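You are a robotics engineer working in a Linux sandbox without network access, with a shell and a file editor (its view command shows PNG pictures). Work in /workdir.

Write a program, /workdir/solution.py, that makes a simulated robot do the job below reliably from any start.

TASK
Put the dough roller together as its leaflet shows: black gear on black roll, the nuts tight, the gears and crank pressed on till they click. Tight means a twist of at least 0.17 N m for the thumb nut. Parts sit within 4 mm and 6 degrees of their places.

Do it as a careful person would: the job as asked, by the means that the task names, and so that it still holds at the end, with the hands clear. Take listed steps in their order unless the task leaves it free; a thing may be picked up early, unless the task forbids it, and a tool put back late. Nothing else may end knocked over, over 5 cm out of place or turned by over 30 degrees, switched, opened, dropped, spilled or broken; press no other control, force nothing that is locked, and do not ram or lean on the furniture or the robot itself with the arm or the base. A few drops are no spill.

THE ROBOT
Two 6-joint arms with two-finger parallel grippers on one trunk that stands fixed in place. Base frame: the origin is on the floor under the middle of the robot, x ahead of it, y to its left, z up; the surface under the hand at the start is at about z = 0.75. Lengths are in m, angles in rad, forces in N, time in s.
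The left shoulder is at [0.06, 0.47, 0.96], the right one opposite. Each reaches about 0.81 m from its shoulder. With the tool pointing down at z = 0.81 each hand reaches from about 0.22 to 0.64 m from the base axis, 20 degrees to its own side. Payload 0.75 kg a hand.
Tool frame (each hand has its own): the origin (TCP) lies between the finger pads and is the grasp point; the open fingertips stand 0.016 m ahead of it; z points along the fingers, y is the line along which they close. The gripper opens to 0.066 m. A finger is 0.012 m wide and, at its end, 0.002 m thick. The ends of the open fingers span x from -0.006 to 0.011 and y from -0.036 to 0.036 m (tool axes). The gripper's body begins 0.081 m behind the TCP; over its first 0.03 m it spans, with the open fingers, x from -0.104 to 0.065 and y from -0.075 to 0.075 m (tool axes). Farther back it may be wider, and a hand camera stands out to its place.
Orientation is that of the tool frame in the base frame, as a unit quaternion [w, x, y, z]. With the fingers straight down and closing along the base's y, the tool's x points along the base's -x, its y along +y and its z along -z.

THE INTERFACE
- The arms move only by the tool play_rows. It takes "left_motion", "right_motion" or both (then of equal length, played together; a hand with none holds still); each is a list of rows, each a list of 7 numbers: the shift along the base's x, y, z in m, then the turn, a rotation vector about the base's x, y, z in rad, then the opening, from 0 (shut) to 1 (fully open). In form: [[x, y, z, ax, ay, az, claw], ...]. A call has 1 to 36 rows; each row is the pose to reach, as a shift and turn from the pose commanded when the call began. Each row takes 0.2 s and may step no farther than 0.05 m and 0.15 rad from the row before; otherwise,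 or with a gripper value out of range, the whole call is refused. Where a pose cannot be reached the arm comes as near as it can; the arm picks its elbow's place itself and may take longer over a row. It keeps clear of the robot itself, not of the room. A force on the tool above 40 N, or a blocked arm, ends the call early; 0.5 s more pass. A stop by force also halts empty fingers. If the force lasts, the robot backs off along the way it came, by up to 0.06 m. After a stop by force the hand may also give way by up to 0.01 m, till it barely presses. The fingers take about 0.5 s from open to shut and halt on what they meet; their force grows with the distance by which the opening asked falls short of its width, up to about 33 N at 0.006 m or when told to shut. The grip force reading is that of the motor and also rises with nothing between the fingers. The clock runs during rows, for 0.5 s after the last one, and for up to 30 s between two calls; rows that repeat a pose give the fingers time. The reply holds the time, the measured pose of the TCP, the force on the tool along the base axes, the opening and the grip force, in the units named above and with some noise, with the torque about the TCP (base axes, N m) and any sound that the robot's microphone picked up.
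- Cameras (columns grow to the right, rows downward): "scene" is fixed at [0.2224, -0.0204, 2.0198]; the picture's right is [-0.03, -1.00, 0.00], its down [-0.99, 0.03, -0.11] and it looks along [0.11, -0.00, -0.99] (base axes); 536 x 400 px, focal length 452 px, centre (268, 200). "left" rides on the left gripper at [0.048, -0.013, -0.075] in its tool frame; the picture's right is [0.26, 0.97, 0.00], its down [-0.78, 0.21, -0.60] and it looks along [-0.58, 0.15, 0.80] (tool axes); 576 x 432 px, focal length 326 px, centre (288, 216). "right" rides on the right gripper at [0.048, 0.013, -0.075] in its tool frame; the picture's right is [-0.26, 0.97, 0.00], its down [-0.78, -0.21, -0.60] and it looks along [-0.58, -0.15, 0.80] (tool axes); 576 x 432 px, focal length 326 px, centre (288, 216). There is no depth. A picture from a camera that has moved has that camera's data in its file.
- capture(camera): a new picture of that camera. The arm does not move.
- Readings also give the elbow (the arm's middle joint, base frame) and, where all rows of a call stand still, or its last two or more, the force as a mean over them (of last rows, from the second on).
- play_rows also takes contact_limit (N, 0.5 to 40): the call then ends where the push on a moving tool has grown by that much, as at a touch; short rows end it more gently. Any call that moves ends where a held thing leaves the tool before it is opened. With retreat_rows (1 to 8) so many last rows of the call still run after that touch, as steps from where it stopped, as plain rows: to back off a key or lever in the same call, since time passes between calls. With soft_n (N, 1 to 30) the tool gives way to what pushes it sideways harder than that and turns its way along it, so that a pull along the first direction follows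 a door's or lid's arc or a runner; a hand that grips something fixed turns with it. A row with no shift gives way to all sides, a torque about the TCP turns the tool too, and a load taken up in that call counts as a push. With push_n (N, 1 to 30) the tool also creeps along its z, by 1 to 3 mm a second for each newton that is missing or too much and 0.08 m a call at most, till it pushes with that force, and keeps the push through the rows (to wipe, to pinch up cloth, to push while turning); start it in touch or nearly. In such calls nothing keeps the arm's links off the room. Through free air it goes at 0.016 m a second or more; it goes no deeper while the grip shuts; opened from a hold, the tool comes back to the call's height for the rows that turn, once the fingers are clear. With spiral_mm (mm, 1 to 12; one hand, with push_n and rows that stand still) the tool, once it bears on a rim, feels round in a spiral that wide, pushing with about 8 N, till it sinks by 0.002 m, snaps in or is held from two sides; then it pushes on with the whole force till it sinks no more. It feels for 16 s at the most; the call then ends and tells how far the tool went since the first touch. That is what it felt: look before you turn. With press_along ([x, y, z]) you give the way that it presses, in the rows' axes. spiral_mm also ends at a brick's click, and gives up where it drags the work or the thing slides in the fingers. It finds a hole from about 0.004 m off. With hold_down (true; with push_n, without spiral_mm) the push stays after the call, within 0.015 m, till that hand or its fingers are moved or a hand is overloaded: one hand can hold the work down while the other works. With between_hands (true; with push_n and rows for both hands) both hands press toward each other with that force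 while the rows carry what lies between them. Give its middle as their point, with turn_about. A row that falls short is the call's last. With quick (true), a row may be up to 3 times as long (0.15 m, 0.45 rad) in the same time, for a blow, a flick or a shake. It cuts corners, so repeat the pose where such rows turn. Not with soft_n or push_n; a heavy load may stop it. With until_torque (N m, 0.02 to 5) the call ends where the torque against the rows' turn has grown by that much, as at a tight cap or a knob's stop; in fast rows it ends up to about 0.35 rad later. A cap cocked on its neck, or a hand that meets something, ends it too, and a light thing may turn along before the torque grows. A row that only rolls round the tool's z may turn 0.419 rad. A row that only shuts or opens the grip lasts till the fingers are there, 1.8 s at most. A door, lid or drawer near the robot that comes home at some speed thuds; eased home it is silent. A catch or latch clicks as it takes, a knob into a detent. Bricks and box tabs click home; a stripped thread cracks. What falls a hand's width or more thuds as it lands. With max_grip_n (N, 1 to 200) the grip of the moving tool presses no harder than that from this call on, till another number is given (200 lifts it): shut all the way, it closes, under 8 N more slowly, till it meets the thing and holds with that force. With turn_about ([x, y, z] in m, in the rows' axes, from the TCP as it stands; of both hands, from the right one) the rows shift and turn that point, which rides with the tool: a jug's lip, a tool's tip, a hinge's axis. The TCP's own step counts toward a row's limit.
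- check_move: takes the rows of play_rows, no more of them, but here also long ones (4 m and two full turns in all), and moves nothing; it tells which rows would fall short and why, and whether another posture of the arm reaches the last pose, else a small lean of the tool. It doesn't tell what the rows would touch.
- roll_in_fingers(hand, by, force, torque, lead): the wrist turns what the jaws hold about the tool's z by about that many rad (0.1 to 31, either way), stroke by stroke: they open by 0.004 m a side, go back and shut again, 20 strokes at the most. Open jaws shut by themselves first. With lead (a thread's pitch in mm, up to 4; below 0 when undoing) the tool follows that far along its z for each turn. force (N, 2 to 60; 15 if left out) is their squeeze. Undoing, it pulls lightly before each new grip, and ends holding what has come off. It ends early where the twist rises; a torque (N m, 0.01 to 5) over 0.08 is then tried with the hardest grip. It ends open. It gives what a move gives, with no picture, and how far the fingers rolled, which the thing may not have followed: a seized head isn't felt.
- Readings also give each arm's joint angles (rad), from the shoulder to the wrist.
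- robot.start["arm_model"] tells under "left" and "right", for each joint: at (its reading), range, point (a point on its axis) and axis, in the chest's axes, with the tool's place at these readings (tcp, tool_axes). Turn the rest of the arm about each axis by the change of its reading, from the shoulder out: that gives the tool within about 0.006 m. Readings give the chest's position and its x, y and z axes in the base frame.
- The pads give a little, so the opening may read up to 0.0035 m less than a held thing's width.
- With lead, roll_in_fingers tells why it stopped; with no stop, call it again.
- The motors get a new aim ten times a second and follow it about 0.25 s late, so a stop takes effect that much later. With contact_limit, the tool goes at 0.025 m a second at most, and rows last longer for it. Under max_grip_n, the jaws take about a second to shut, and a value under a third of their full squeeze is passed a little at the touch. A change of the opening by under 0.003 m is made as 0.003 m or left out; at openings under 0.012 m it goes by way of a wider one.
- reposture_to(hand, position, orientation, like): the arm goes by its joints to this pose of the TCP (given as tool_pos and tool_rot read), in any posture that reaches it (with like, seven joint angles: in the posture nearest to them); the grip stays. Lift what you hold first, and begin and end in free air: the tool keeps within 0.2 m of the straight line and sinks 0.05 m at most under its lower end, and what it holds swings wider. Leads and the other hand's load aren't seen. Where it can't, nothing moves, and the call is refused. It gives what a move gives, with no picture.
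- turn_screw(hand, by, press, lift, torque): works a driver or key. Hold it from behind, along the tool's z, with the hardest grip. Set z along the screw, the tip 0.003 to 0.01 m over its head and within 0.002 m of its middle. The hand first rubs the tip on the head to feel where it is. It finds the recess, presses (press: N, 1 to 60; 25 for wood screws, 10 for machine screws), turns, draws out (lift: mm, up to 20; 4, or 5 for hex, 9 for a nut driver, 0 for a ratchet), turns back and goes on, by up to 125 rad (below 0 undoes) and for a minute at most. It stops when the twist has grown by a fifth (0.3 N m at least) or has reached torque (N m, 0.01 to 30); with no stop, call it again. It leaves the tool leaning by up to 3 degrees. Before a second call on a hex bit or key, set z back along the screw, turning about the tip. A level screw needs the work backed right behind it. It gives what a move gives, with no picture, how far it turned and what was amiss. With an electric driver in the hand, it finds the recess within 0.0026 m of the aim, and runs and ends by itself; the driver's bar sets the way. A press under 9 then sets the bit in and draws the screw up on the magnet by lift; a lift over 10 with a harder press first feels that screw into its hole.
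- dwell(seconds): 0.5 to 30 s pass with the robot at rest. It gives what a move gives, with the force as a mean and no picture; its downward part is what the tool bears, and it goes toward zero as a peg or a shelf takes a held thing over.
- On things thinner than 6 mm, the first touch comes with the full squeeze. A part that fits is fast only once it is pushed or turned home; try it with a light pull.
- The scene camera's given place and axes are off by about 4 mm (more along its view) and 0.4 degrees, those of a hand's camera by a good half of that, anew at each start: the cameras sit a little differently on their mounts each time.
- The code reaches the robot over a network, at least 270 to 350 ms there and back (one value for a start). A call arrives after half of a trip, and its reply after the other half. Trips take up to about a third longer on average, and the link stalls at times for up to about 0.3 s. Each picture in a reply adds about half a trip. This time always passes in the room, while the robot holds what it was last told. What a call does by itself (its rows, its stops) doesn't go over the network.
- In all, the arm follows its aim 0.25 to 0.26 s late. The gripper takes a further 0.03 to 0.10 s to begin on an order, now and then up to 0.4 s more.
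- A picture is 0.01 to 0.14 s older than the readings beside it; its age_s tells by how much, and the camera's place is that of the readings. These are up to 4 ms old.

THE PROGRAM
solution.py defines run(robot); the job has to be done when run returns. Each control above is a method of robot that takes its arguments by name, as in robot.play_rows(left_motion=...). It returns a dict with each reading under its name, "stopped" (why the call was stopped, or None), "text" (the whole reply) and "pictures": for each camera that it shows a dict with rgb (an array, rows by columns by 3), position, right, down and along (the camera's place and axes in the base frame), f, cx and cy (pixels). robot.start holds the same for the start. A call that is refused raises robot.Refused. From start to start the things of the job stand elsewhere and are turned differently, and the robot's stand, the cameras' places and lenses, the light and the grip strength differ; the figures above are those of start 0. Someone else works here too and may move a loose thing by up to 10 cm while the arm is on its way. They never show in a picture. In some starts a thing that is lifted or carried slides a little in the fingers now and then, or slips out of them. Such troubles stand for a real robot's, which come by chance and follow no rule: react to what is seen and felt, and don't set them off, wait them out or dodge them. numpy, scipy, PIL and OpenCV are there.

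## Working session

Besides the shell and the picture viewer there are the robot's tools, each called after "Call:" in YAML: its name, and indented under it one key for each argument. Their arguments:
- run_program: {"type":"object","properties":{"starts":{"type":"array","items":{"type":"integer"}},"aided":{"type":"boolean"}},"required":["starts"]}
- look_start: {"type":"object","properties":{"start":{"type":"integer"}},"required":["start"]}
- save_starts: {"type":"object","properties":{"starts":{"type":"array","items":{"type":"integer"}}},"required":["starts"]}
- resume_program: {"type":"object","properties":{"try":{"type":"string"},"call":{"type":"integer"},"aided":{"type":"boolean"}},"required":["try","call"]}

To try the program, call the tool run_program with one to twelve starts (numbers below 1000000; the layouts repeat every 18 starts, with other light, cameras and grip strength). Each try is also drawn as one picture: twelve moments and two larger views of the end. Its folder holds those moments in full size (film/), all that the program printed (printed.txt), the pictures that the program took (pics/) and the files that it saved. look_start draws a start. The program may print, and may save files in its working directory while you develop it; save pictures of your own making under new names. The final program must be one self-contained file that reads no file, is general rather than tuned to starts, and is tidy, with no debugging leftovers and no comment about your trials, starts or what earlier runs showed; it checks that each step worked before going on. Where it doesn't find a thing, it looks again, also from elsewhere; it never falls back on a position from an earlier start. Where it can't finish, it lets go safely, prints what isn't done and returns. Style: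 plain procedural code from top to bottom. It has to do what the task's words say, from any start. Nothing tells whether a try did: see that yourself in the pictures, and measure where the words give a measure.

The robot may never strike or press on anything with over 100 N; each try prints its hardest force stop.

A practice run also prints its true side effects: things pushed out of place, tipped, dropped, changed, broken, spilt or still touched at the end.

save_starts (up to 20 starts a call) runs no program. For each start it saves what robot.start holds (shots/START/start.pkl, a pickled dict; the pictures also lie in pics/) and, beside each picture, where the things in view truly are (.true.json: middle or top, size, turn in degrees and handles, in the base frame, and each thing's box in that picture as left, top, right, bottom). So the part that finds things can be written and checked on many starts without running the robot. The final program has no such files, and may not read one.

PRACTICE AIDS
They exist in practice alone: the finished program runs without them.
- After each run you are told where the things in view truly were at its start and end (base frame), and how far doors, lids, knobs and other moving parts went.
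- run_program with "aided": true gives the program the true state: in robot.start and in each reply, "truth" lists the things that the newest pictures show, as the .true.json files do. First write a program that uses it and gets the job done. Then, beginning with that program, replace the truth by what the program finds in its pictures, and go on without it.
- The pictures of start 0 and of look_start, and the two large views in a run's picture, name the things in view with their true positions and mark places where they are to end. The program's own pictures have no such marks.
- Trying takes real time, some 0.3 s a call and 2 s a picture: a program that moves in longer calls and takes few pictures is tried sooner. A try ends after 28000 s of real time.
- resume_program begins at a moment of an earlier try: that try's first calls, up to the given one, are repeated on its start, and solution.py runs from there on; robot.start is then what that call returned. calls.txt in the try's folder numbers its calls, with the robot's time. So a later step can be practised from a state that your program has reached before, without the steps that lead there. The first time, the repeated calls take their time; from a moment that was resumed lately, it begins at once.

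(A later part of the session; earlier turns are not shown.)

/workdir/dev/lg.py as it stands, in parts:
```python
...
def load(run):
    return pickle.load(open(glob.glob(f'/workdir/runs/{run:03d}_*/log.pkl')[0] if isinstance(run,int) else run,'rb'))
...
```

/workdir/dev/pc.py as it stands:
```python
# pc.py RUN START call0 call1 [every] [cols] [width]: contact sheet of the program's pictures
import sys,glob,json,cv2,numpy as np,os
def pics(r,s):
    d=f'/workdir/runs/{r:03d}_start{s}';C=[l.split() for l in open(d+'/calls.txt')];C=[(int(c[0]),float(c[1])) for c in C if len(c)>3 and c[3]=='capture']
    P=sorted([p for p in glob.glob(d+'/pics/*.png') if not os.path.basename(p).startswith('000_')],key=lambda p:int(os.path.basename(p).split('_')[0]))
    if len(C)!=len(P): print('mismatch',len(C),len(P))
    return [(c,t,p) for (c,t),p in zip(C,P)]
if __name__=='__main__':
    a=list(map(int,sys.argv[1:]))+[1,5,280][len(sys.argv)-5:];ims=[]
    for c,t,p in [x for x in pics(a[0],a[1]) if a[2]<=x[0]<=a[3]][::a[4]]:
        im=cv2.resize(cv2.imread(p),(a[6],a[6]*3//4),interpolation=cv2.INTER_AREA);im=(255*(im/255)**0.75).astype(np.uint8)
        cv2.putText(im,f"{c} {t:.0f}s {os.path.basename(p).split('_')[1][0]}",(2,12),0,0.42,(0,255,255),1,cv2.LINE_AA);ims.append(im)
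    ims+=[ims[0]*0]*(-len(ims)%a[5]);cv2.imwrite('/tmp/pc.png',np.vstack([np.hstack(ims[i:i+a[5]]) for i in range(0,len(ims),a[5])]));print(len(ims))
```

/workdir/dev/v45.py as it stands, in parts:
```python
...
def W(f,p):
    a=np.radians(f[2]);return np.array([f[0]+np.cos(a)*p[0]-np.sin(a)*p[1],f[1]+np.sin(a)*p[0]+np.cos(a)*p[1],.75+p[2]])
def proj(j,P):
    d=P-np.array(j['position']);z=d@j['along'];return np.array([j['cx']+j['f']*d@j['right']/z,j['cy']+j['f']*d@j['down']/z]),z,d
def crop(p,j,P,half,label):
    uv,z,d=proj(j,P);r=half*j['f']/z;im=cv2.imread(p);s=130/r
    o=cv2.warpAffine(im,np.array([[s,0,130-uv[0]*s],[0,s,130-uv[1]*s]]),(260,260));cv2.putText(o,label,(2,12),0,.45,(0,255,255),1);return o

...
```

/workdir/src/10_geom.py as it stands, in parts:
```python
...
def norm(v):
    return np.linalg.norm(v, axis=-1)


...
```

Call:
run_program:
  starts: [2070,2072,2073,2075,2077,2080,2082,2084,2085,2087]

```text
start 2070: the program ran to its end; ended at 3032 s after 1382 calls; force stops 0; side effects: none; picture: runs/049_start2070/film.png
truly, at the start (base frame, m): roller frame middle [0.452, 0.04, 0.807], turned -89.0 degrees; flour catcher middle [0.514, -0.195, 0.767], turned 61.0 degrees; finger guard middle [0.631, 0.026, 0.752], turned 146.0 degrees; feed chute middle [0.594, 0.238, 0.778], turned 112.0 degrees; bearing block middle [0.306, 0.051, 0.763], turned 67.0 degrees; clamp bar middle [0.325, -0.482, 0.768], turned 82.0 degrees; bearing block middle [0.375, -0.245, 0.771], turned -90.0 degrees; clamp bar middle [0.375, -0.35, 0.768], turned -90.0 degrees; drive roll middle [0.327, 0.353, 0.779], turned 175.0 degrees; idler roll middle [0.39, 0.361, 0.779], turned 175.0 degrees; gear cover middle [0.592, -0.579, 0.766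], turned -127.0 degrees; thumb nut middle [0.664, -0.347, 0.758], turned -6.0 degrees; thumb nut middle [0.303, -0.224, 0.766], turned -46.0 degrees; thumb nut middle [0.307, -0.123, 0.758], turned 148.0 degrees; thumb nut middle [0.587, -0.4, 0.766], turned 174.0 degrees; white roll gear middle [0.445, -0.41, 0.775], turned -180.0 degrees
truly, at the end (base frame, m): roller frame middle [0.409, 0.006, 0.807], turned -92.0 degrees; flour catcher middle [0.411, 0.004, 0.771], turned 88.0 degrees; finger guard middle [0.376, 0.006, 0.838], turned -92.0 degrees; feed chute middle [0.458, 0.003, 0.853], turned -92.0 degrees; bearing block middle [0.411, 0.076, 0.829], turned 88.0 degrees; clamp bar middle [0.412, 0.075, 0.852], turned -92.0 degrees; bearing block middle [0.406, -0.064, 0.829], turned 88.0 degrees; clamp bar middle [0.408, -0.063, 0.852], turned 88.0 degrees; drive roll middle [0.392, -0.017, 0.834], turned -2.0 degrees; idler roll middle [0.424, -0.004, 0.834], turned -2.0 degrees; gear cover middle [0.406, -0.092, 0.818], turned -92.0 degrees; thumb nut middle [0.455, 0.074, 0.858], turned -65.0 degrees; thumb nut middle [0.367, 0.077, 0.858], turned 156.0 degrees; thumb nut middle [0.363, -0.063, 0.858], turned 171.0 degrees; thumb nut middle [0.451, -0.066, 0.858], turned 5.0 degrees; white roll gear middle [0.39, -0.089, 0.834], turned -2.0 degrees
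The dough roller is put together.

start 2072: the program ran to its end; ended at 2921 s after 1343 calls; force stops 0; side effects: none; picture: runs/049_start2072/film.png
truly, at the start (base frame, m): roller frame middle [0.462, 0.05, 0.807], turned -88.0 degrees; flour catcher middle [0.623, -0.127, 0.764], turned -14.0 degrees; finger guard middle [0.671, 0.253, 0.752], turned -99.0 degrees; feed chute middle [0.563, 0.331, 0.803], turned -87.0 degrees; bearing block middle [0.303, -0.22, 0.771], turned -153.0 degrees; clamp bar middle [0.399, -0.25, 0.768], turned -73.0 degrees; bearing block middle [0.304, -0.066, 0.763], turned -55.0 degrees; clamp bar middle [0.373, -0.356, 0.768], turned -90.0 degrees; drive roll middle [0.315, 0.316, 0.779], turned -176.0 degrees; idler roll middle [0.376, 0.334, 0.779], turned -176.0 degrees; gear cover middle [0.293, -0.457, 0.814], turned 155.0 degrees; thumb nut middle [0.466, -0.372, 0.766], turned 117.0 degrees; thumb nut middle [0.403, -0.546, 0.758], turned -1.0 degrees; thumb nut middle [0.663, -0.441, 0.758], turned -162.0 degrees; thumb nut middle [0.407, -0.133, 0.758], turned -23.0 degrees; white roll gear middle [0.444, -0.415, 0.775], turned -180.0 degrees
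truly, at the end (base frame, m): roller frame middle [0.4, 0.01, 0.807], turned -91.0 degrees; flour catcher middle [0.401, 0.008, 0.771], turned -91.0 degrees; finger guard middle [0.367, 0.01, 0.838], turned -91.0 degrees; feed chute middle [0.449, 0.009, 0.853], turned -91.0 degrees; bearing block middle [0.401, 0.08, 0.829], turned 89.0 degrees; clamp bar middle [0.402, 0.08, 0.852], turned -92.0 degrees; bearing block middle [0.398, -0.06, 0.829], turned 89.0 degrees; clamp bar middle [0.399, -0.059, 0.852], turned -91.0 degrees; drive roll middle [0.383, -0.014, 0.834], turned -1.0 degrees; idler roll middle [0.414, 0.0, 0.834], turned -1.0 degrees; gear cover middle [0.398, -0.088, 0.818], turned -91.0 degrees; thumb nut middle [0.355, -0.059, 0.858], turned 34.0 degrees; thumb nut middle [0.446, 0.079, 0.858], turned -118.0 degrees; thumb nut middle [0.358, 0.081, 0.858], turned -121.0 degrees; thumb nut middle [0.443, -0.061, 0.858], turned -3.0 degrees; white roll gear middle [0.382, -0.086, 0.834], turned 179.0 degrees
The dough roller is put together.

start 2073: the program ran to its end; ended at 3852 s after 1630 calls; force stops 0; side effects: none; picture: runs/049_start2073/film.png
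truly, at the start (base frame, m): roller frame middle [0.525, 0.04, 0.807], turned -90.0 degrees; flour catcher middle [0.627, -0.169, 0.767], turned -67.0 degrees; finger guard middle [0.526, 0.197, 0.762], turned -169.0 degrees; feed chute middle [0.386, 0.169, 0.781], turned -13.0 degrees; bearing block middle [0.369, -0.018, 0.763], turned 92.0 degrees; clamp bar middle [0.385, -0.156, 0.768], turned 78.0 degrees; bearing block middle [0.693, -0.333, 0.769], turned -24.0 degrees; clamp bar middle [0.442, -0.326, 0.768], turned -87.0 degrees; drive roll middle [0.368, 0.317, 0.779], turned 180.0 degrees; idler roll middle [0.43, 0.33, 0.779], turned 180.0 degrees; gear cover middle [0.589, -0.437, 0.814], turned 172.0 degrees; thumb nut middle [0.353, -0.08, 0.758], turned -33.0 degrees; thumb nut middle [0.545, -0.284, 0.766], turned 141.0 degrees; thumb nut middle [0.505, -0.115, 0.762], turned -11.0 degrees; thumb nut middle [0.679, -0.481, 0.762], turned 4.0 degrees; white roll gear middle [0.515, -0.382, 0.775], turned -177.0 degrees
truly, at the end (base frame, m): roller frame middle [0.403, 0.009, 0.807], turned -93.0 degrees; flour catcher middle [0.403, 0.007, 0.771], turned -93.0 degrees; finger guard middle [0.37, 0.011, 0.837], turned -93.0 degrees; feed chute middle [0.452, 0.007, 0.853], turned -93.0 degrees; bearing block middle [0.4, -0.06, 0.829], turned -93.0 degrees; clamp bar middle [0.407, 0.08, 0.852], turned 88.0 degrees; bearing block middle [0.406, 0.08, 0.829], turned -92.0 degrees; clamp bar middle [0.4, -0.06, 0.852], turned 87.0 degrees; drive roll middle [0.386, -0.013, 0.834], turned 178.0 degrees; idler roll middle [0.418, -0.001, 0.834], turned -2.0 degrees; gear cover middle [0.399, -0.089, 0.818], turned -93.0 degrees; thumb nut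 middle [0.362, 0.081, 0.858], turned 33.0 degrees; thumb nut middle [0.356, -0.059, 0.858], turned 37.0 degrees; thumb nut middle [0.444, -0.062, 0.858], turned 53.0 degrees; thumb nut middle [0.45, 0.077, 0.858], turned 167.0 degrees; white roll gear middle [0.384, -0.085, 0.834], turned -2.0 degrees
Setback: the fingers missed the guard.
Setback: stopped: stopped in row 5 (right hand): the arm was blocked; the commanded pose is now the measured one.
Setback: no way to take hold of the nut.
Setback: the fingers missed the nut.
The dough roller is put together.

start 2075: the program ran to its end; ended at 3292 s after 1537 calls; force stops 0; side effects: none; picture: runs/049_start2075/film.png
truly, at the start (base frame, m): roller frame middle [0.522, -0.029, 0.807], turned -84.0 degrees; flour catcher middle [0.722, -0.234, 0.764], turned -175.0 degrees; finger guard middle [0.602, 0.378, 0.756], turned -3.0 degrees; feed chute middle [0.67, 0.274, 0.769], turned -60.0 degrees; bearing block middle [0.36, 0.015, 0.763], turned -136.0 degrees; clamp bar middle [0.323, -0.565, 0.76], turned -6.0 degrees; bearing block middle [0.566, -0.516, 0.771], turned 176.0 degrees; clamp bar middle [0.452, -0.371, 0.768], turned -91.0 degrees; drive roll middle [0.368, 0.274, 0.779], turned -179.0 degrees; idler roll middle [0.43, 0.289, 0.779], turned -179.0 degrees; gear cover middle [0.491, -0.608, 0.806], turned 89.0 degrees; thumb nut middle [0.432, -0.326, 0.766], turned 14.0 degrees; thumb nut middle [0.356, -0.274, 0.762], turned -123.0 degrees; thumb nut middle [0.565, -0.448, 0.766], turned -154.0 degrees; thumb nut middle [0.417, -0.566, 0.758], turned 39.0 degrees; white roll gear middle [0.521, -0.432, 0.775], turned 179.0 degrees
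truly, at the end (base frame, m): roller frame middle [0.409, -0.007, 0.807], turned -89.0 degrees; flour catcher middle [0.406, -0.005, 0.771], turned 91.0 degrees; finger guard middle [0.375, -0.008, 0.838], turned -89.0 degrees; feed chute middle [0.458, -0.007, 0.853], turned -90.0 degrees; bearing block middle [0.408, 0.063, 0.829], turned 91.0 degrees; clamp bar middle [0.408, 0.063, 0.852], turned 91.0 degrees; bearing block middle [0.41, -0.076, 0.829], turned 91.0 degrees; clamp bar middle [0.41, -0.076, 0.852], turned -89.0 degrees; drive roll middle [0.394, -0.031, 0.834], turned -179.0 degrees; idler roll middle [0.425, -0.016, 0.834], turned 1.0 degrees; gear cover middle [0.411, -0.105, 0.818], turned -89.0 degrees; thumb nut middle [0.454, -0.077, 0.858], turned -119.0 degrees; thumb nut middle [0.364, 0.063, 0.858], turned -70.0 degrees; thumb nut middle [0.366, -0.077, 0.858], turned 24.0 degrees; thumb nut middle [0.452, 0.063, 0.858], turned 83.0 degrees; white roll gear middle [0.395, -0.103, 0.834], turned -179.0 degrees
Setback: the tray has turned too far in the fingers.
Setback: stopped: stopped in row 5 (right hand): the held thing left the tool; the commanded pose is now the measured one.
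Setback: stopped: stopped in row 6 (right hand): the held thing left the tool; the commanded pose is now the measured one.
Setback: the guard has turned too far in the fingers.
Setback: the fingers missed the guard.
The dough roller is put together.

start 2077: the program ran to its end; ended at 2836 s after 1227 calls; force stops 0; side effects: none; picture: runs/049_start2077/film.png
truly, at the start (base frame, m): roller frame middle [0.464, 0.044, 0.807], turned -96.0 degrees; flour catcher middle [0.57, -0.196, 0.767], turned -178.0 degrees; finger guard middle [0.705, 0.325, 0.752], turned -100.0 degrees; feed chute middle [0.633, 0.162, 0.765], turned 124.0 degrees; bearing block middle [0.29, -0.178, 0.771], turned -128.0 degrees; clamp bar middle [0.424, -0.53, 0.764], turned -120.0 degrees; bearing block middle [0.724, -0.287, 0.763], turned 4.0 degrees; clamp bar middle [0.375, -0.35, 0.768], turned -90.0 degrees; drive roll middle [0.315, 0.334, 0.779], turned -178.0 degrees; idler roll middle [0.377, 0.35, 0.779], turned -178.0 degrees; gear cover middle [0.44, -0.181, 0.814], turned -10.0 degrees; thumb nut middle [0.431, -0.286, 0.766], turned 91.0 degrees; thumb nut middle [0.564, -0.446, 0.766], turned -22.0 degrees; thumb nut middle [0.533, -0.599, 0.758], turned 147.0 degrees; thumb nut middle [0.368, -0.282, 0.766], turned -73.0 degrees; white roll gear middle [0.445, -0.41, 0.775], turned -180.0 degrees
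truly, at the end (base frame, m): roller frame middle [0.397, 0.008, 0.807], turned -91.0 degrees; flour catcher middle [0.399, 0.006, 0.771], turned 89.0 degrees; finger guard middle [0.364, 0.008, 0.838], turned -91.0 degrees; feed chute middle [0.447, 0.008, 0.853], turned -91.0 degrees; bearing block middle [0.396, -0.062, 0.829], turned 89.0 degrees; clamp bar middle [0.398, 0.078, 0.852], turned 89.0 degrees; bearing block middle [0.398, 0.078, 0.829], turned -91.0 degrees; clamp bar middle [0.397, -0.062, 0.852], turned 89.0 degrees; drive roll middle [0.381, -0.015, 0.834], turned -1.0 degrees; idler roll middle [0.413, -0.002, 0.834], turned -1.0 degrees; gear cover middle [0.396, -0.09, 0.818], turned -91.0 degrees; thumb nut middle [0.354, 0.079, 0.858], turned -33.0 degrees; thumb nut middle [0.352, -0.061, 0.858], turned -142.0 degrees; thumb nut middle [0.442, 0.077, 0.858], turned -95.0 degrees; thumb nut middle [0.44, -0.063, 0.858], turned 88.0 degrees; white roll gear middle [0.38, -0.087, 0.834], turned -1.0 degrees
The dough roller is put together.

start 2080: the program ran to its end; ended at 2851 s after 1257 calls; force stops 0; side effects: none; picture: runs/049_start2080/film.png
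truly, at the start (base frame, m): roller frame middle [0.522, -0.027, 0.807], turned -92.0 degrees; flour catcher middle [0.365, -0.05, 0.759], turned 162.0 degrees; finger guard middle [0.517, 0.392, 0.756], turned 30.0 degrees; feed chute middle [0.665, 0.236, 0.782], turned 65.0 degrees; bearing block middle [0.328, -0.285, 0.769], turned -25.0 degrees; clamp bar middle [0.425, -0.35, 0.768], turned -90.0 degrees; bearing block middle [0.714, -0.163, 0.763], turned 28.0 degrees; clamp bar middle [0.425, -0.4, 0.768], turned -90.0 degrees; drive roll middle [0.379, 0.259, 0.779], turned -174.0 degrees; idler roll middle [0.439, 0.28, 0.779], turned -174.0 degrees; gear cover middle [0.509, -0.267, 0.814], turned 147.0 degrees; thumb nut middle [0.322, -0.162, 0.758], turned 21.0 degrees; thumb nut middle [0.4, -0.615, 0.758], turned -109.0 degrees; thumb nut middle [0.6, -0.593, 0.758], turned 52.0 degrees; thumb nut middle [0.684, -0.436, 0.762], turned 83.0 degrees; white roll gear middle [0.495, -0.46, 0.775], turned 180.0 degrees
truly, at the end (base frame, m): roller frame middle [0.404, -0.008, 0.807], turned -89.0 degrees; flour catcher middle [0.402, -0.01, 0.771], turned 91.0 degrees; finger guard middle [0.371, -0.009, 0.838], turned -89.0 degrees; feed chute middle [0.453, -0.008, 0.853], turned -89.0 degrees; bearing block middle [0.406, -0.077, 0.829], turned 91.0 degrees; clamp bar middle [0.406, -0.077, 0.852], turned 91.0 degrees; bearing block middle [0.403, 0.062, 0.829], turned -89.0 degrees; clamp bar middle [0.404, 0.063, 0.852], turned -89.0 degrees; drive roll middle [0.389, -0.032, 0.834], turned -179.0 degrees; idler roll middle [0.42, -0.017, 0.834], turned 1.0 degrees; gear cover middle [0.406, -0.106, 0.818], turned -89.0 degrees; thumb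 nut middle [0.449, -0.077, 0.858], turned -73.0 degrees; thumb nut middle [0.359, 0.062, 0.858], turned -10.0 degrees; thumb nut middle [0.361, -0.078, 0.858], turned -113.0 degrees; thumb nut middle [0.447, 0.063, 0.858], turned 150.0 degrees; white roll gear middle [0.39, -0.104, 0.834], turned -179.0 degrees
Setback: the fingers missed the cover.
The dough roller is put together.

start 2082: the program ran to its end; ended at 3042 s after 1327 calls; force stops 0; side effects: none; picture: runs/049_start2082/film.png
truly, at the start (base frame, m): roller frame middle [0.548, 0.035, 0.807], turned -85.0 degrees; flour catcher middle [0.631, -0.186, 0.767], turned -58.0 degrees; finger guard middle [0.73, 0.306, 0.752], turned 88.0 degrees; feed chute middle [0.706, 0.173, 0.769], turned 60.0 degrees; bearing block middle [0.4, -0.057, 0.763], turned 22.0 degrees; clamp bar middle [0.41, -0.244, 0.768], turned -166.0 degrees; bearing block middle [0.442, -0.523, 0.767], turned -153.0 degrees; clamp bar middle [0.483, -0.345, 0.768], turned -90.0 degrees; drive roll middle [0.411, 0.321, 0.779], turned 178.0 degrees; idler roll middle [0.473, 0.333, 0.779], turned 178.0 degrees; gear cover middle [0.801, -0.405, 0.806], turned 131.0 degrees; thumb nut middle [0.603, -0.577, 0.758], turned -108.0 degrees; thumb nut middle [0.443, -0.435, 0.766], turned -88.0 degrees; thumb nut middle [0.621, -0.494, 0.766], turned -18.0 degrees; thumb nut middle [0.682, -0.392, 0.766], turned -180.0 degrees; white roll gear middle [0.553, -0.405, 0.775], turned 180.0 degrees
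truly, at the end (base frame, m): roller frame middle [0.412, 0.004, 0.807], turned -91.0 degrees; flour catcher middle [0.413, 0.003, 0.771], turned -91.0 degrees; finger guard middle [0.379, 0.005, 0.837], turned -91.0 degrees; feed chute middle [0.461, 0.003, 0.853], turned -91.0 degrees; bearing block middle [0.412, 0.074, 0.829], turned 90.0 degrees; clamp bar middle [0.412, 0.074, 0.852], turned 89.0 degrees; bearing block middle [0.411, -0.066, 0.829], turned -91.0 degrees; clamp bar middle [0.412, -0.066, 0.852], turned 89.0 degrees; drive roll middle [0.395, -0.02, 0.834], turned -1.0 degrees; idler roll middle [0.427, -0.006, 0.834], turned -1.0 degrees; gear cover middle [0.41, -0.094, 0.818], turned -91.0 degrees; thumb nut middle [0.457, 0.073, 0.858], turned -81.0 degrees; thumb nut middle [0.367, -0.066, 0.858], turned 114.0 degrees; thumb nut middle [0.455, -0.067, 0.858], turned 159.0 degrees; thumb nut middle [0.369, 0.074, 0.858], turned 64.0 degrees; white roll gear middle [0.395, -0.092, 0.834], turned -1.0 degrees
The dough roller is put together.

start 2084: the program ran to its end; ended at 2777 s after 1297 calls; force stops 0; side effects: none; picture: runs/049_start2084/film.png
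truly, at the start (base frame, m): roller frame middle [0.455, -0.066, 0.807], turned -95.0 degrees; flour catcher middle [0.476, -0.332, 0.767], turned -179.0 degrees; finger guard middle [0.561, 0.342, 0.756], turned 5.0 degrees; feed chute middle [0.649, 0.297, 0.775], turned -6.0 degrees; bearing block middle [0.663, -0.288, 0.763], turned 50.0 degrees; clamp bar middle [0.512, -0.231, 0.76], turned 86.0 degrees; bearing block middle [0.302, -0.158, 0.763], turned -132.0 degrees; clamp bar middle [0.375, -0.45, 0.768], turned -90.0 degrees; drive roll middle [0.322, 0.236, 0.779], turned -178.0 degrees; idler roll middle [0.384, 0.252, 0.779], turned -178.0 degrees; gear cover middle [0.398, -0.682, 0.806], turned 112.0 degrees; thumb nut middle [0.266, -0.555, 0.758], turned -65.0 degrees; thumb nut middle [0.276, -0.436, 0.76], turned -170.0 degrees; thumb nut middle [0.522, -0.67, 0.758], turned 167.0 degrees; thumb nut middle [0.343, -0.581, 0.766], turned -116.0 degrees; white roll gear middle [0.445, -0.51, 0.775], turned 180.0 degrees
truly, at the end (base frame, m): roller frame middle [0.388, -0.113, 0.807], turned -88.0 degrees; flour catcher middle [0.388, -0.112, 0.771], turned 92.0 degrees; finger guard middle [0.354, -0.115, 0.838], turned -88.0 degrees; feed chute middle [0.436, -0.112, 0.853], turned -89.0 degrees; bearing block middle [0.389, -0.182, 0.829], turned -88.0 degrees; clamp bar middle [0.39, -0.182, 0.852], turned -88.0 degrees; bearing block middle [0.385, -0.043, 0.829], turned -88.0 degrees; clamp bar middle [0.387, -0.042, 0.852], turned -88.0 degrees; drive roll middle [0.372, -0.137, 0.834], turned 2.0 degrees; idler roll middle [0.403, -0.122, 0.834], turned 2.0 degrees; gear cover middle [0.39, -0.211, 0.818], turned -88.0 degrees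; thumb nut middle [0.342, -0.044, 0.858], turned -59.0 degrees; thumb nut middle [0.43, -0.042, 0.858], turned -32.0 degrees; thumb nut middle [0.434, -0.182, 0.858], turned -86.0 degrees; thumb nut middle [0.346, -0.184, 0.858], turned -73.0 degrees; white roll gear middle [0.374, -0.209, 0.834], turned -179.0 degrees
Setback: the arm finds no way.
The dough roller is put together.

start 2085: the program ran to its end; ended at 2530 s after 1148 calls; force stops 0; side effects: none; picture: runs/049_start2085/film.png
truly, at the start (base frame, m): roller frame middle [0.46, -0.084, 0.807], turned -89.0 degrees; flour catcher middle [0.582, -0.305, 0.767], turned 79.0 degrees; finger guard middle [0.507, 0.229, 0.788], turned -88.0 degrees; feed chute middle [0.668, 0.228, 0.769], turned -6.0 degrees; bearing block middle [0.641, -0.084, 0.763], turned 56.0 degrees; clamp bar middle [0.311, -0.641, 0.764], turned -149.0 degrees; bearing block middle [0.462, -0.66, 0.763], turned 164.0 degrees; clamp bar middle [0.372, -0.441, 0.768], turned -90.0 degrees; drive roll middle [0.334, 0.224, 0.779], turned -178.0 degrees; idler roll middle [0.396, 0.24, 0.779], turned -178.0 degrees; gear cover middle [0.565, -0.674, 0.806], turned 49.0 degrees; thumb nut middle [0.443, -0.279, 0.766], turned 177.0 degrees; thumb nut middle [0.347, -0.363, 0.766], turned -57.0 degrees; thumb nut middle [0.694, -0.407, 0.758], turned -94.0 degrees; thumb nut middle [0.446, -0.373, 0.766], turned -143.0 degrees; white roll gear middle [0.442, -0.501, 0.775], turned -180.0 degrees
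truly, at the end (base frame, m): roller frame middle [0.378, -0.106, 0.807], turned -88.0 degrees; flour catcher middle [0.379, -0.107, 0.771], turned -88.0 degrees; finger guard middle [0.344, -0.108, 0.837], turned -88.0 degrees; feed chute middle [0.426, -0.105, 0.853], turned -88.0 degrees; bearing block middle [0.38, -0.176, 0.829], turned -88.0 degrees; clamp bar middle [0.381, -0.175, 0.852], turned -88.0 degrees; bearing block middle [0.375, -0.036, 0.829], turned -88.0 degrees; clamp bar middle [0.376, -0.035, 0.852], turned -88.0 degrees; drive roll middle [0.362, -0.13, 0.834], turned 2.0 degrees; idler roll middle [0.394, -0.115, 0.834], turned 2.0 degrees; gear cover middle [0.382, -0.204, 0.818], turned -88.0 degrees; thumb nut middle [0.336, -0.178, 0.858], turned -91.0 degrees; thumb nut middle [0.419, -0.035, 0.858], turned 134.0 degrees; thumb nut middle [0.331, -0.038, 0.858], turned -81.0 degrees; thumb nut middle [0.424, -0.175, 0.858], turned -51.0 degrees; white roll gear middle [0.365, -0.202, 0.834], turned 2.0 degrees
The dough roller is put together.

start 2087: the program ran to its end; ended at 2901 s after 1343 calls; force stops 0; side effects: none; picture: runs/049_start2087/film.png
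truly, at the start (base frame, m): roller frame middle [0.524, -0.055, 0.807], turned -90.0 degrees; flour catcher middle [0.676, -0.305, 0.766], turned 88.0 degrees; finger guard middle [0.356, -0.012, 0.752], turned 98.0 degrees; feed chute middle [0.618, -0.085, 0.771], turned 95.0 degrees; bearing block middle [0.474, -0.359, 0.771], turned 85.0 degrees; clamp bar middle [0.391, -0.58, 0.768], turned 125.0 degrees; bearing block middle [0.357, -0.161, 0.763], turned 138.0 degrees; clamp bar middle [0.425, -0.45, 0.768], turned -90.0 degrees; drive roll middle [0.387, 0.231, 0.779], turned -179.0 degrees; idler roll middle [0.448, 0.246, 0.779], turned -179.0 degrees; gear cover middle [0.732, -0.51, 0.766], turned -78.0 degrees; thumb nut middle [0.455, -0.284, 0.766], turned -45.0 degrees; thumb nut middle [0.543, -0.58, 0.766], turned -97.0 degrees; thumb nut middle [0.308, -0.391, 0.758], turned -51.0 degrees; thumb nut middle [0.467, -0.65, 0.758], turned 12.0 degrees; white roll gear middle [0.495, -0.51, 0.775], turned 180.0 degrees
truly, at the end (base frame, m): roller frame middle [0.389, -0.031, 0.807], turned -86.0 degrees; flour catcher middle [0.391, -0.033, 0.771], turned 94.0 degrees; finger guard middle [0.356, -0.033, 0.838], turned -86.0 degrees; feed chute middle [0.438, -0.028, 0.853], turned -86.0 degrees; bearing block middle [0.384, 0.039, 0.829], turned -86.0 degrees; clamp bar middle [0.385, 0.038, 0.852], turned -87.0 degrees; bearing block middle [0.393, -0.101, 0.829], turned -86.0 degrees; clamp bar middle [0.394, -0.101, 0.852], turned -86.0 degrees; drive roll middle [0.374, -0.056, 0.834], turned 4.0 degrees; idler roll middle [0.405, -0.04, 0.834], turned 4.0 degrees; gear cover middle [0.395, -0.129, 0.818], turned -86.0 degrees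; thumb nut middle [0.437, -0.098, 0.858], turned -136.0 degrees; thumb nut middle [0.341, 0.036, 0.858], turned 30.0 degrees; thumb nut middle [0.429, 0.041, 0.858], turned -34.0 degrees; thumb nut middle [0.349, -0.104, 0.858], turned -163.0 degrees; white roll gear middle [0.378, -0.128, 0.834], turned 4.0 degrees
The dough roller is put together.
```

```bash
cd /workdir; cmp solution.py bak/final_v3.py && cmp solution.py runs/049_start2070/solution.py && echo same; grep -nE "note\(|snap\(|keep\(|open\(|truth|pickle|#dev" solution.py; grep -nE "^import|^from|print\(" solution.py; head -20 solution.py; cat dev/v45.py; ls runs/049_start2070/film
```

```text
same
2221:def is_open(track, points, tree):
2267:        if option and is_open(option['track'], evenly(cloud_of(shape), 150), tree):
7:import numpy as np
8:import cv2
9:from scipy import ndimage
10:from scipy.spatial import cKDTree
11:from scipy.spatial.transform import Rotation
2988:            print(f'Setback: {setback}.')
3039:        print(f'Stopped: {trouble}.')
3041:    print('Not done: ' + ', '.join(missing) if missing else 'The dough roller is put together.')
"""Puts the dough roller together in the leaflet's order: tray, bearing blocks, rolls, clamp bars, thumb nuts, gears, cover, crank,
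guard and chute.

The robot looks round, calibrates its arms and cameras on what it sees, and finds each part by fitting the part's edges to the
pictures. It then carries one part at a time to its seat, feels it in, and looks at how it sits before it goes on.
"""
import numpy as np
import cv2
from scipy import ndimage
from scipy.spatial import cKDTree
from scipy.spatial.transform import Rotation

MM = 0.001
EX, EY, EZ = np.eye(3)
RNG = np.random.default_rng(1)


# ---------------------------------------------------------------- poses (4 x 4 matrices)

def turn(vector):
import sys,json,cv2,numpy as np
sys.path.insert(0,'dev')
from pc import pics
F={2030:(.392,-.118,-90),2031:(.381,-.106,-89),2032:(.402,.01,-90),2033:(.39,-.032,-86),2034:(.409,.007,-92),2035:(.412,-.004,-89),2036:(.399,.01,-91),2037:(.399,.008,-90),2038:(.401,-.002,-91),2039:(.409,-.008,-89),2040:(.407,.013,-90),2042:(.397,.025,-91)}
def W(f,p):
    a=np.radians(f[2]);return np.array([f[0]+np.cos(a)*p[0]-np.sin(a)*p[1],f[1]+np.sin(a)*p[0]+np.cos(a)*p[1],.75+p[2]])
def proj(j,P):
    d=P-np.array(j['position']);z=d@j['along'];return np.array([j['cx']+j['f']*d@j['right']/z,j['cy']+j['f']*d@j['down']/z]),z,d
def crop(p,j,P,half,label):
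    uv,z,d=proj(j,P);r=half*j['f']/z;im=cv2.imread(p);s=130/r
    o=cv2.warpAffine(im,np.array([[s,0,130-uv[0]*s],[0,s,130-uv[1]*s]]),(260,260));cv2.putText(o,label,(2,12),0,.45,(0,255,255),1);return o

tiles=[]
for s,f in F.items():
    PP=[(c,p,json.load(open(p[:-3]+'json'))) for c,t,p in pics(45,s) if 'scene' not in p]
    dw=[int(l.split()[0]) for l in open(f'runs/045_start{s}/calls.txt') if 'dwell' in l]
    C=W(f,(.135,-.0155,.07));cr=[]
    for c,p,j in PP:
        uv,z,d=proj(j,C)
        if c>dw[-1] and z>0.05 and 20<uv[0]<556 and 10<uv[1]<420:
            free=(uv[1]<150)+0.6*(190<uv[0]<390)
            cr.append((free+d[1]/np.linalg.norm(d)*1.5-np.linalg.norm(d),c,p,j))
    cr.sort(key=lambda x:-x[0])
    print(s,dw,len(cr),PP[-1][0], 'pics within 8 calls after dwell', [c for c,p,j in PP if dw[-1]<c<=dw[-1]+1])
    for k in range(2): tiles.append(crop(cr[k][2],cr[k][3],C,.08,f'{s} c{cr[k][1]}/{PP[-1][0]}') if len(cr)>k else np.zeros((260,260,3),np.uint8))
im=np.vstack([np.hstack(tiles[k:k+6]) for k in range(0,24,6)])
cv2.imwrite('/tmp/v.png',(255*(im/255)**.8).astype(np.uint8))
00_0s.png
01_65s.png
02_128s.png
03_286s.png
04_454s.png
05_705s.png
06_1025s.png
07_1264s.png
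08_1561s.png
09_2025s.png
10_2492s.png
11_3032s.png
```

View /workdir/runs/049_start2075/film.png

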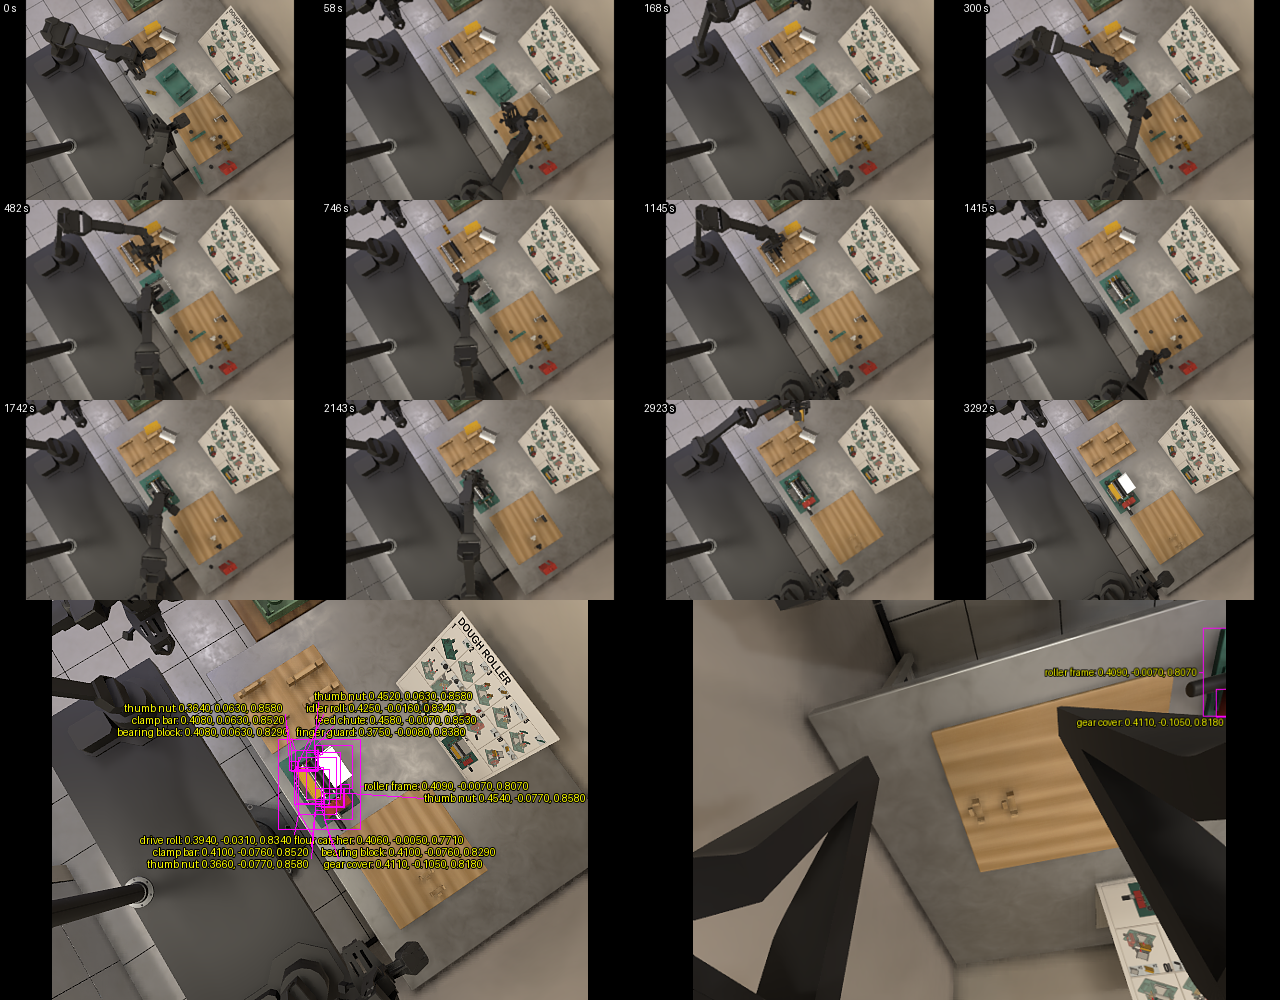

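```bash
cd /workdir && cat > dev/v49.py <<'E'
src=open('dev/v45.py').read().split('tiles=[]')[0];exec(src)
F={2070:(.409,.006,-92),2072:(.4,.01,-91),2073:(.403,.009,-93),2075:(.409,-.007,-89),2077:(.397,.008,-91),2080:(.404,-.008,-89),2082:(.412,.004,-91),2084:(.388,-.113,-88),2085:(.378,-.106,-88),2087:(.389,-.031,-86)}
A,B=[],[]
for s,f in F.items():
    PP=[(c,p,json.load(open(p[:-3]+'json'))) for c,t,p in pics(49,s) if 'scene' not in p]
    dw=[int(l.split()[0]) for l in open(f'runs/049_start{s}/calls.txt') if 'dwell' in l]
    C=W(f,(.135,-.0155,.07));G=W(f,(.099,0,.084));cr=[];ge=[]
    for c,p,j in PP:
        uv,z,d=proj(j,C)
        if c>dw[-1] and z>0.05 and 20<uv[0]<556 and 10<uv[1]<420:
            cr.append(((uv[1]<150)+0.6*(190<uv[0]<390)+d[1]/np.linalg.norm(d)*1.5-np.linalg.norm(d),c,p,j))
        uv,z,d=proj(j,G)
        if dw[0]-330<c<dw[0]-40 and z>0.05 and 30<uv[0]<546 and 20<uv[1]<300:
            o=crop(p,j,G,.03,'').astype(float);red=np.mean((o[...,2]>1.7*o[...,1])&(o[...,2]>50))
            if red<0.04 and (uv[1]<150 or 230<uv[0]<346): ge.append((c,p,j))
    cr.sort(key=lambda x:-x[0])
    A+=[crop(x[2],x[3],C,.08,f'{s} c{x[1]}/{PP[-1][0]}') for x in cr[:2]]
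    B+=([crop(p,j,G,.05,f'{s} c{c}/{dw[0]}') for c,p,j in ge[-3:]]+[A[0]*0]*3)[:3]
for T,n in ((A,'v'),(B,'g')):
    T+=[T[0]*0]*(-len(T)%6);im=np.vstack([np.hstack(T[k:k+6]) for k in range(0,len(T),6)])
    cv2.imwrite(f'/tmp/{n}.png',(255*(im/255)**.8).astype(np.uint8))
E
python3 dev/v49.py
```

```text
(no output)
```

View /tmp/v.png

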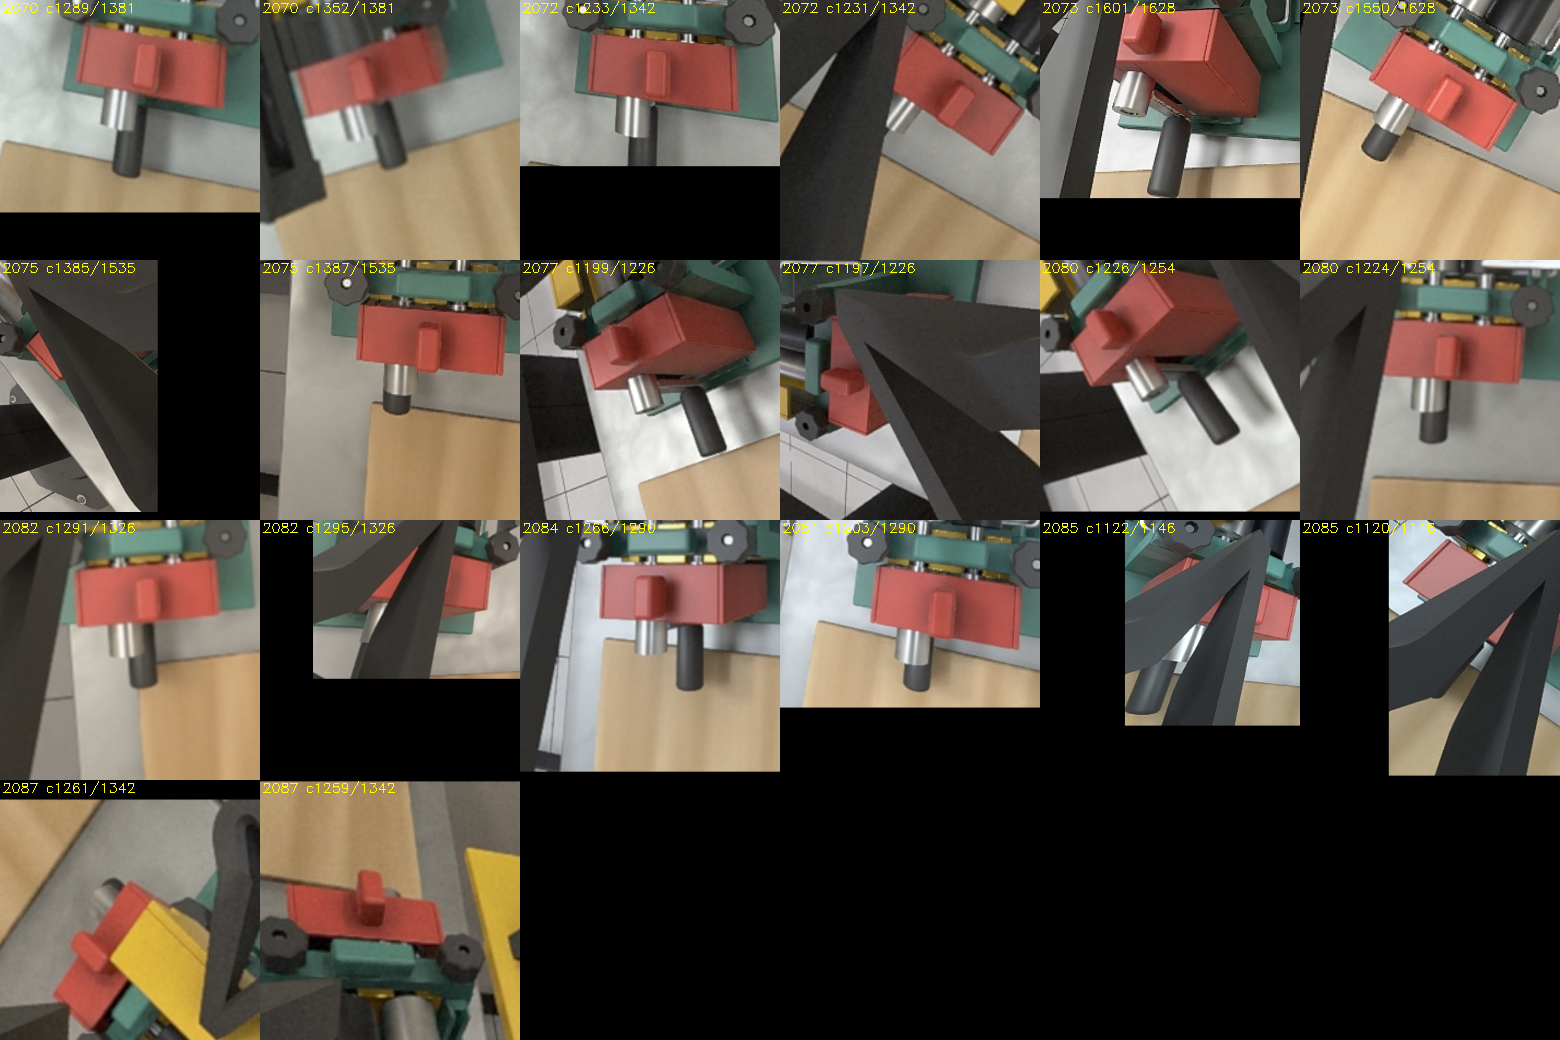

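View /tmp/g.png

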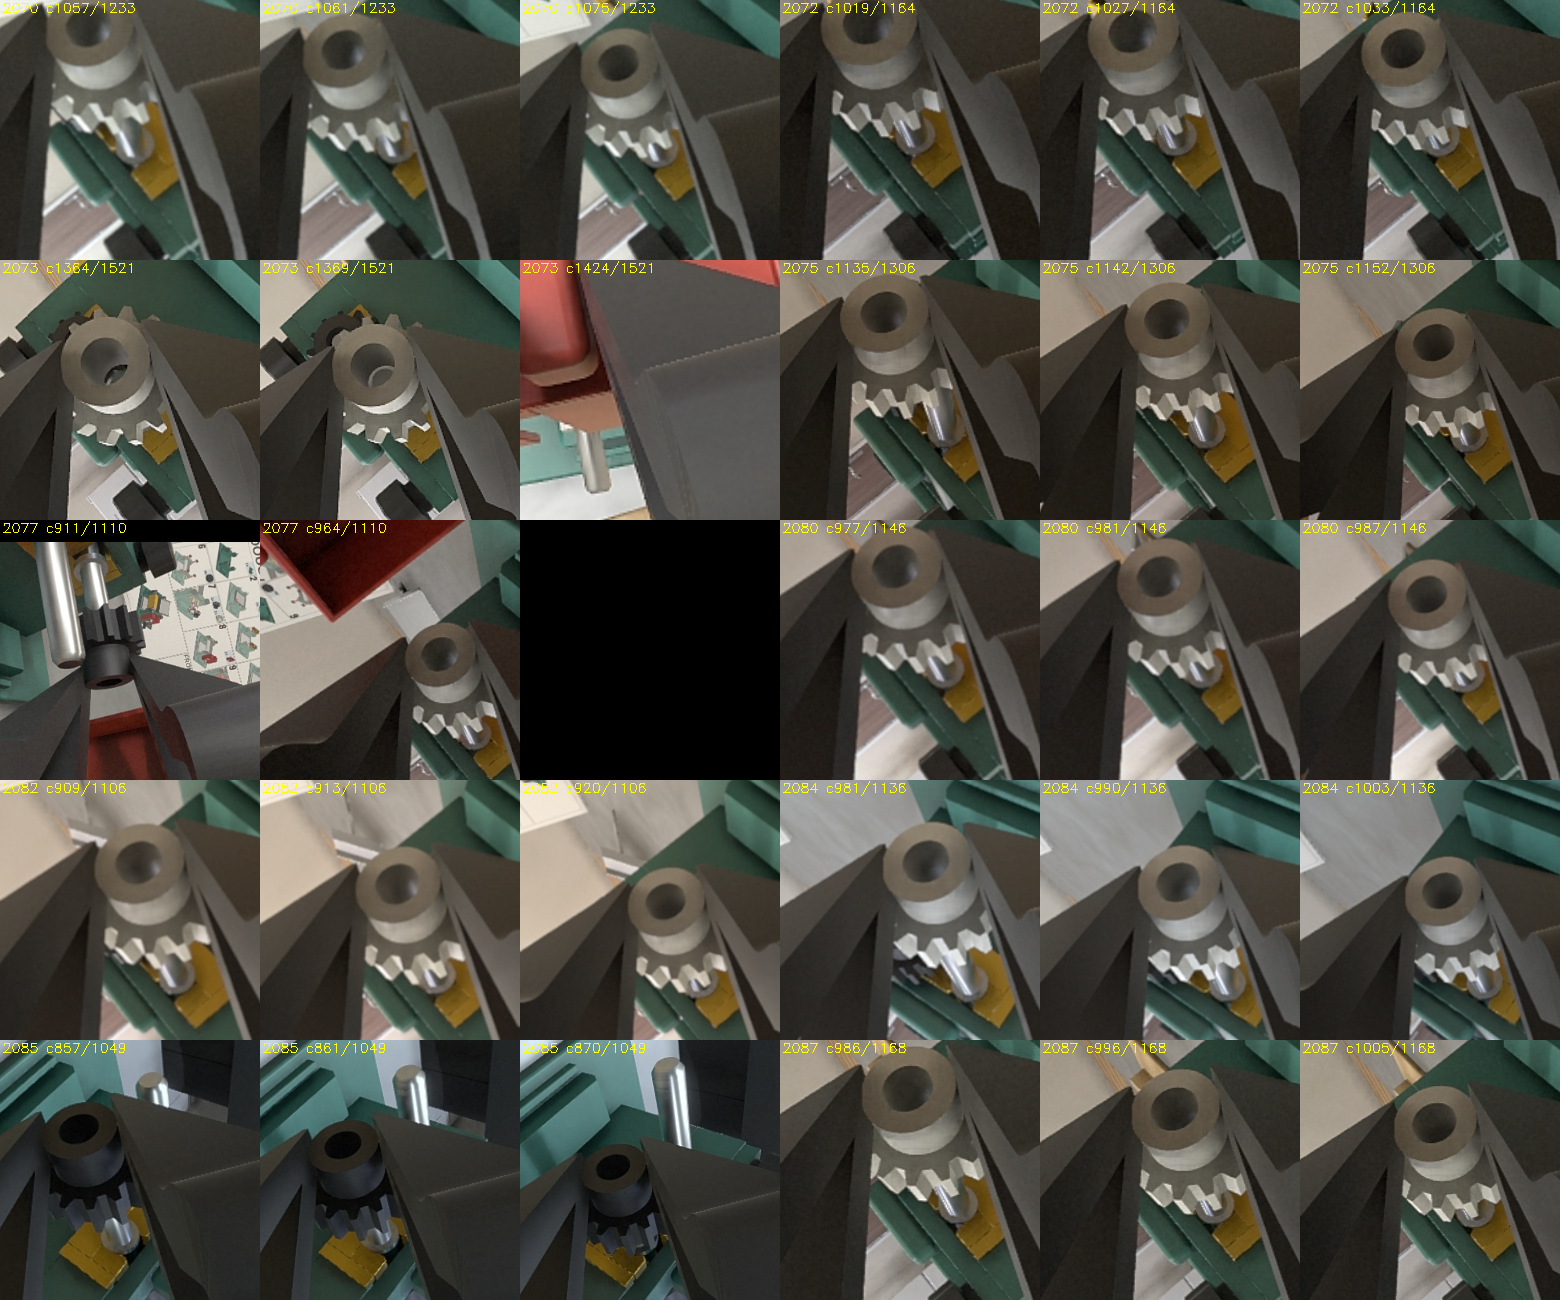

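```bash
cd /workdir && python3 - <<'E'
import glob,cv2,numpy as np
T=[]
for d in sorted(glob.glob('runs/049_*')):
    im=cv2.imread(sorted(glob.glob(d+'/film/11_*'))[0]);h,w=im.shape[:2]
    im=cv2.resize(im[:,int(w*.25):],(400,400),interpolation=cv2.INTER_CUBIC);cv2.putText(im,d[-4:],(4,16),0,.55,(0,255,255),1);T.append(im)
T+=[T[0]*0]*2
cv2.imwrite('/tmp/v.png',np.vstack([np.hstack(T[k:k+4]) for k in (0,4,8)]))
E
cmp solution.py runs/049_start2087/solution.py && echo unchanged
```

```text
unchanged
```

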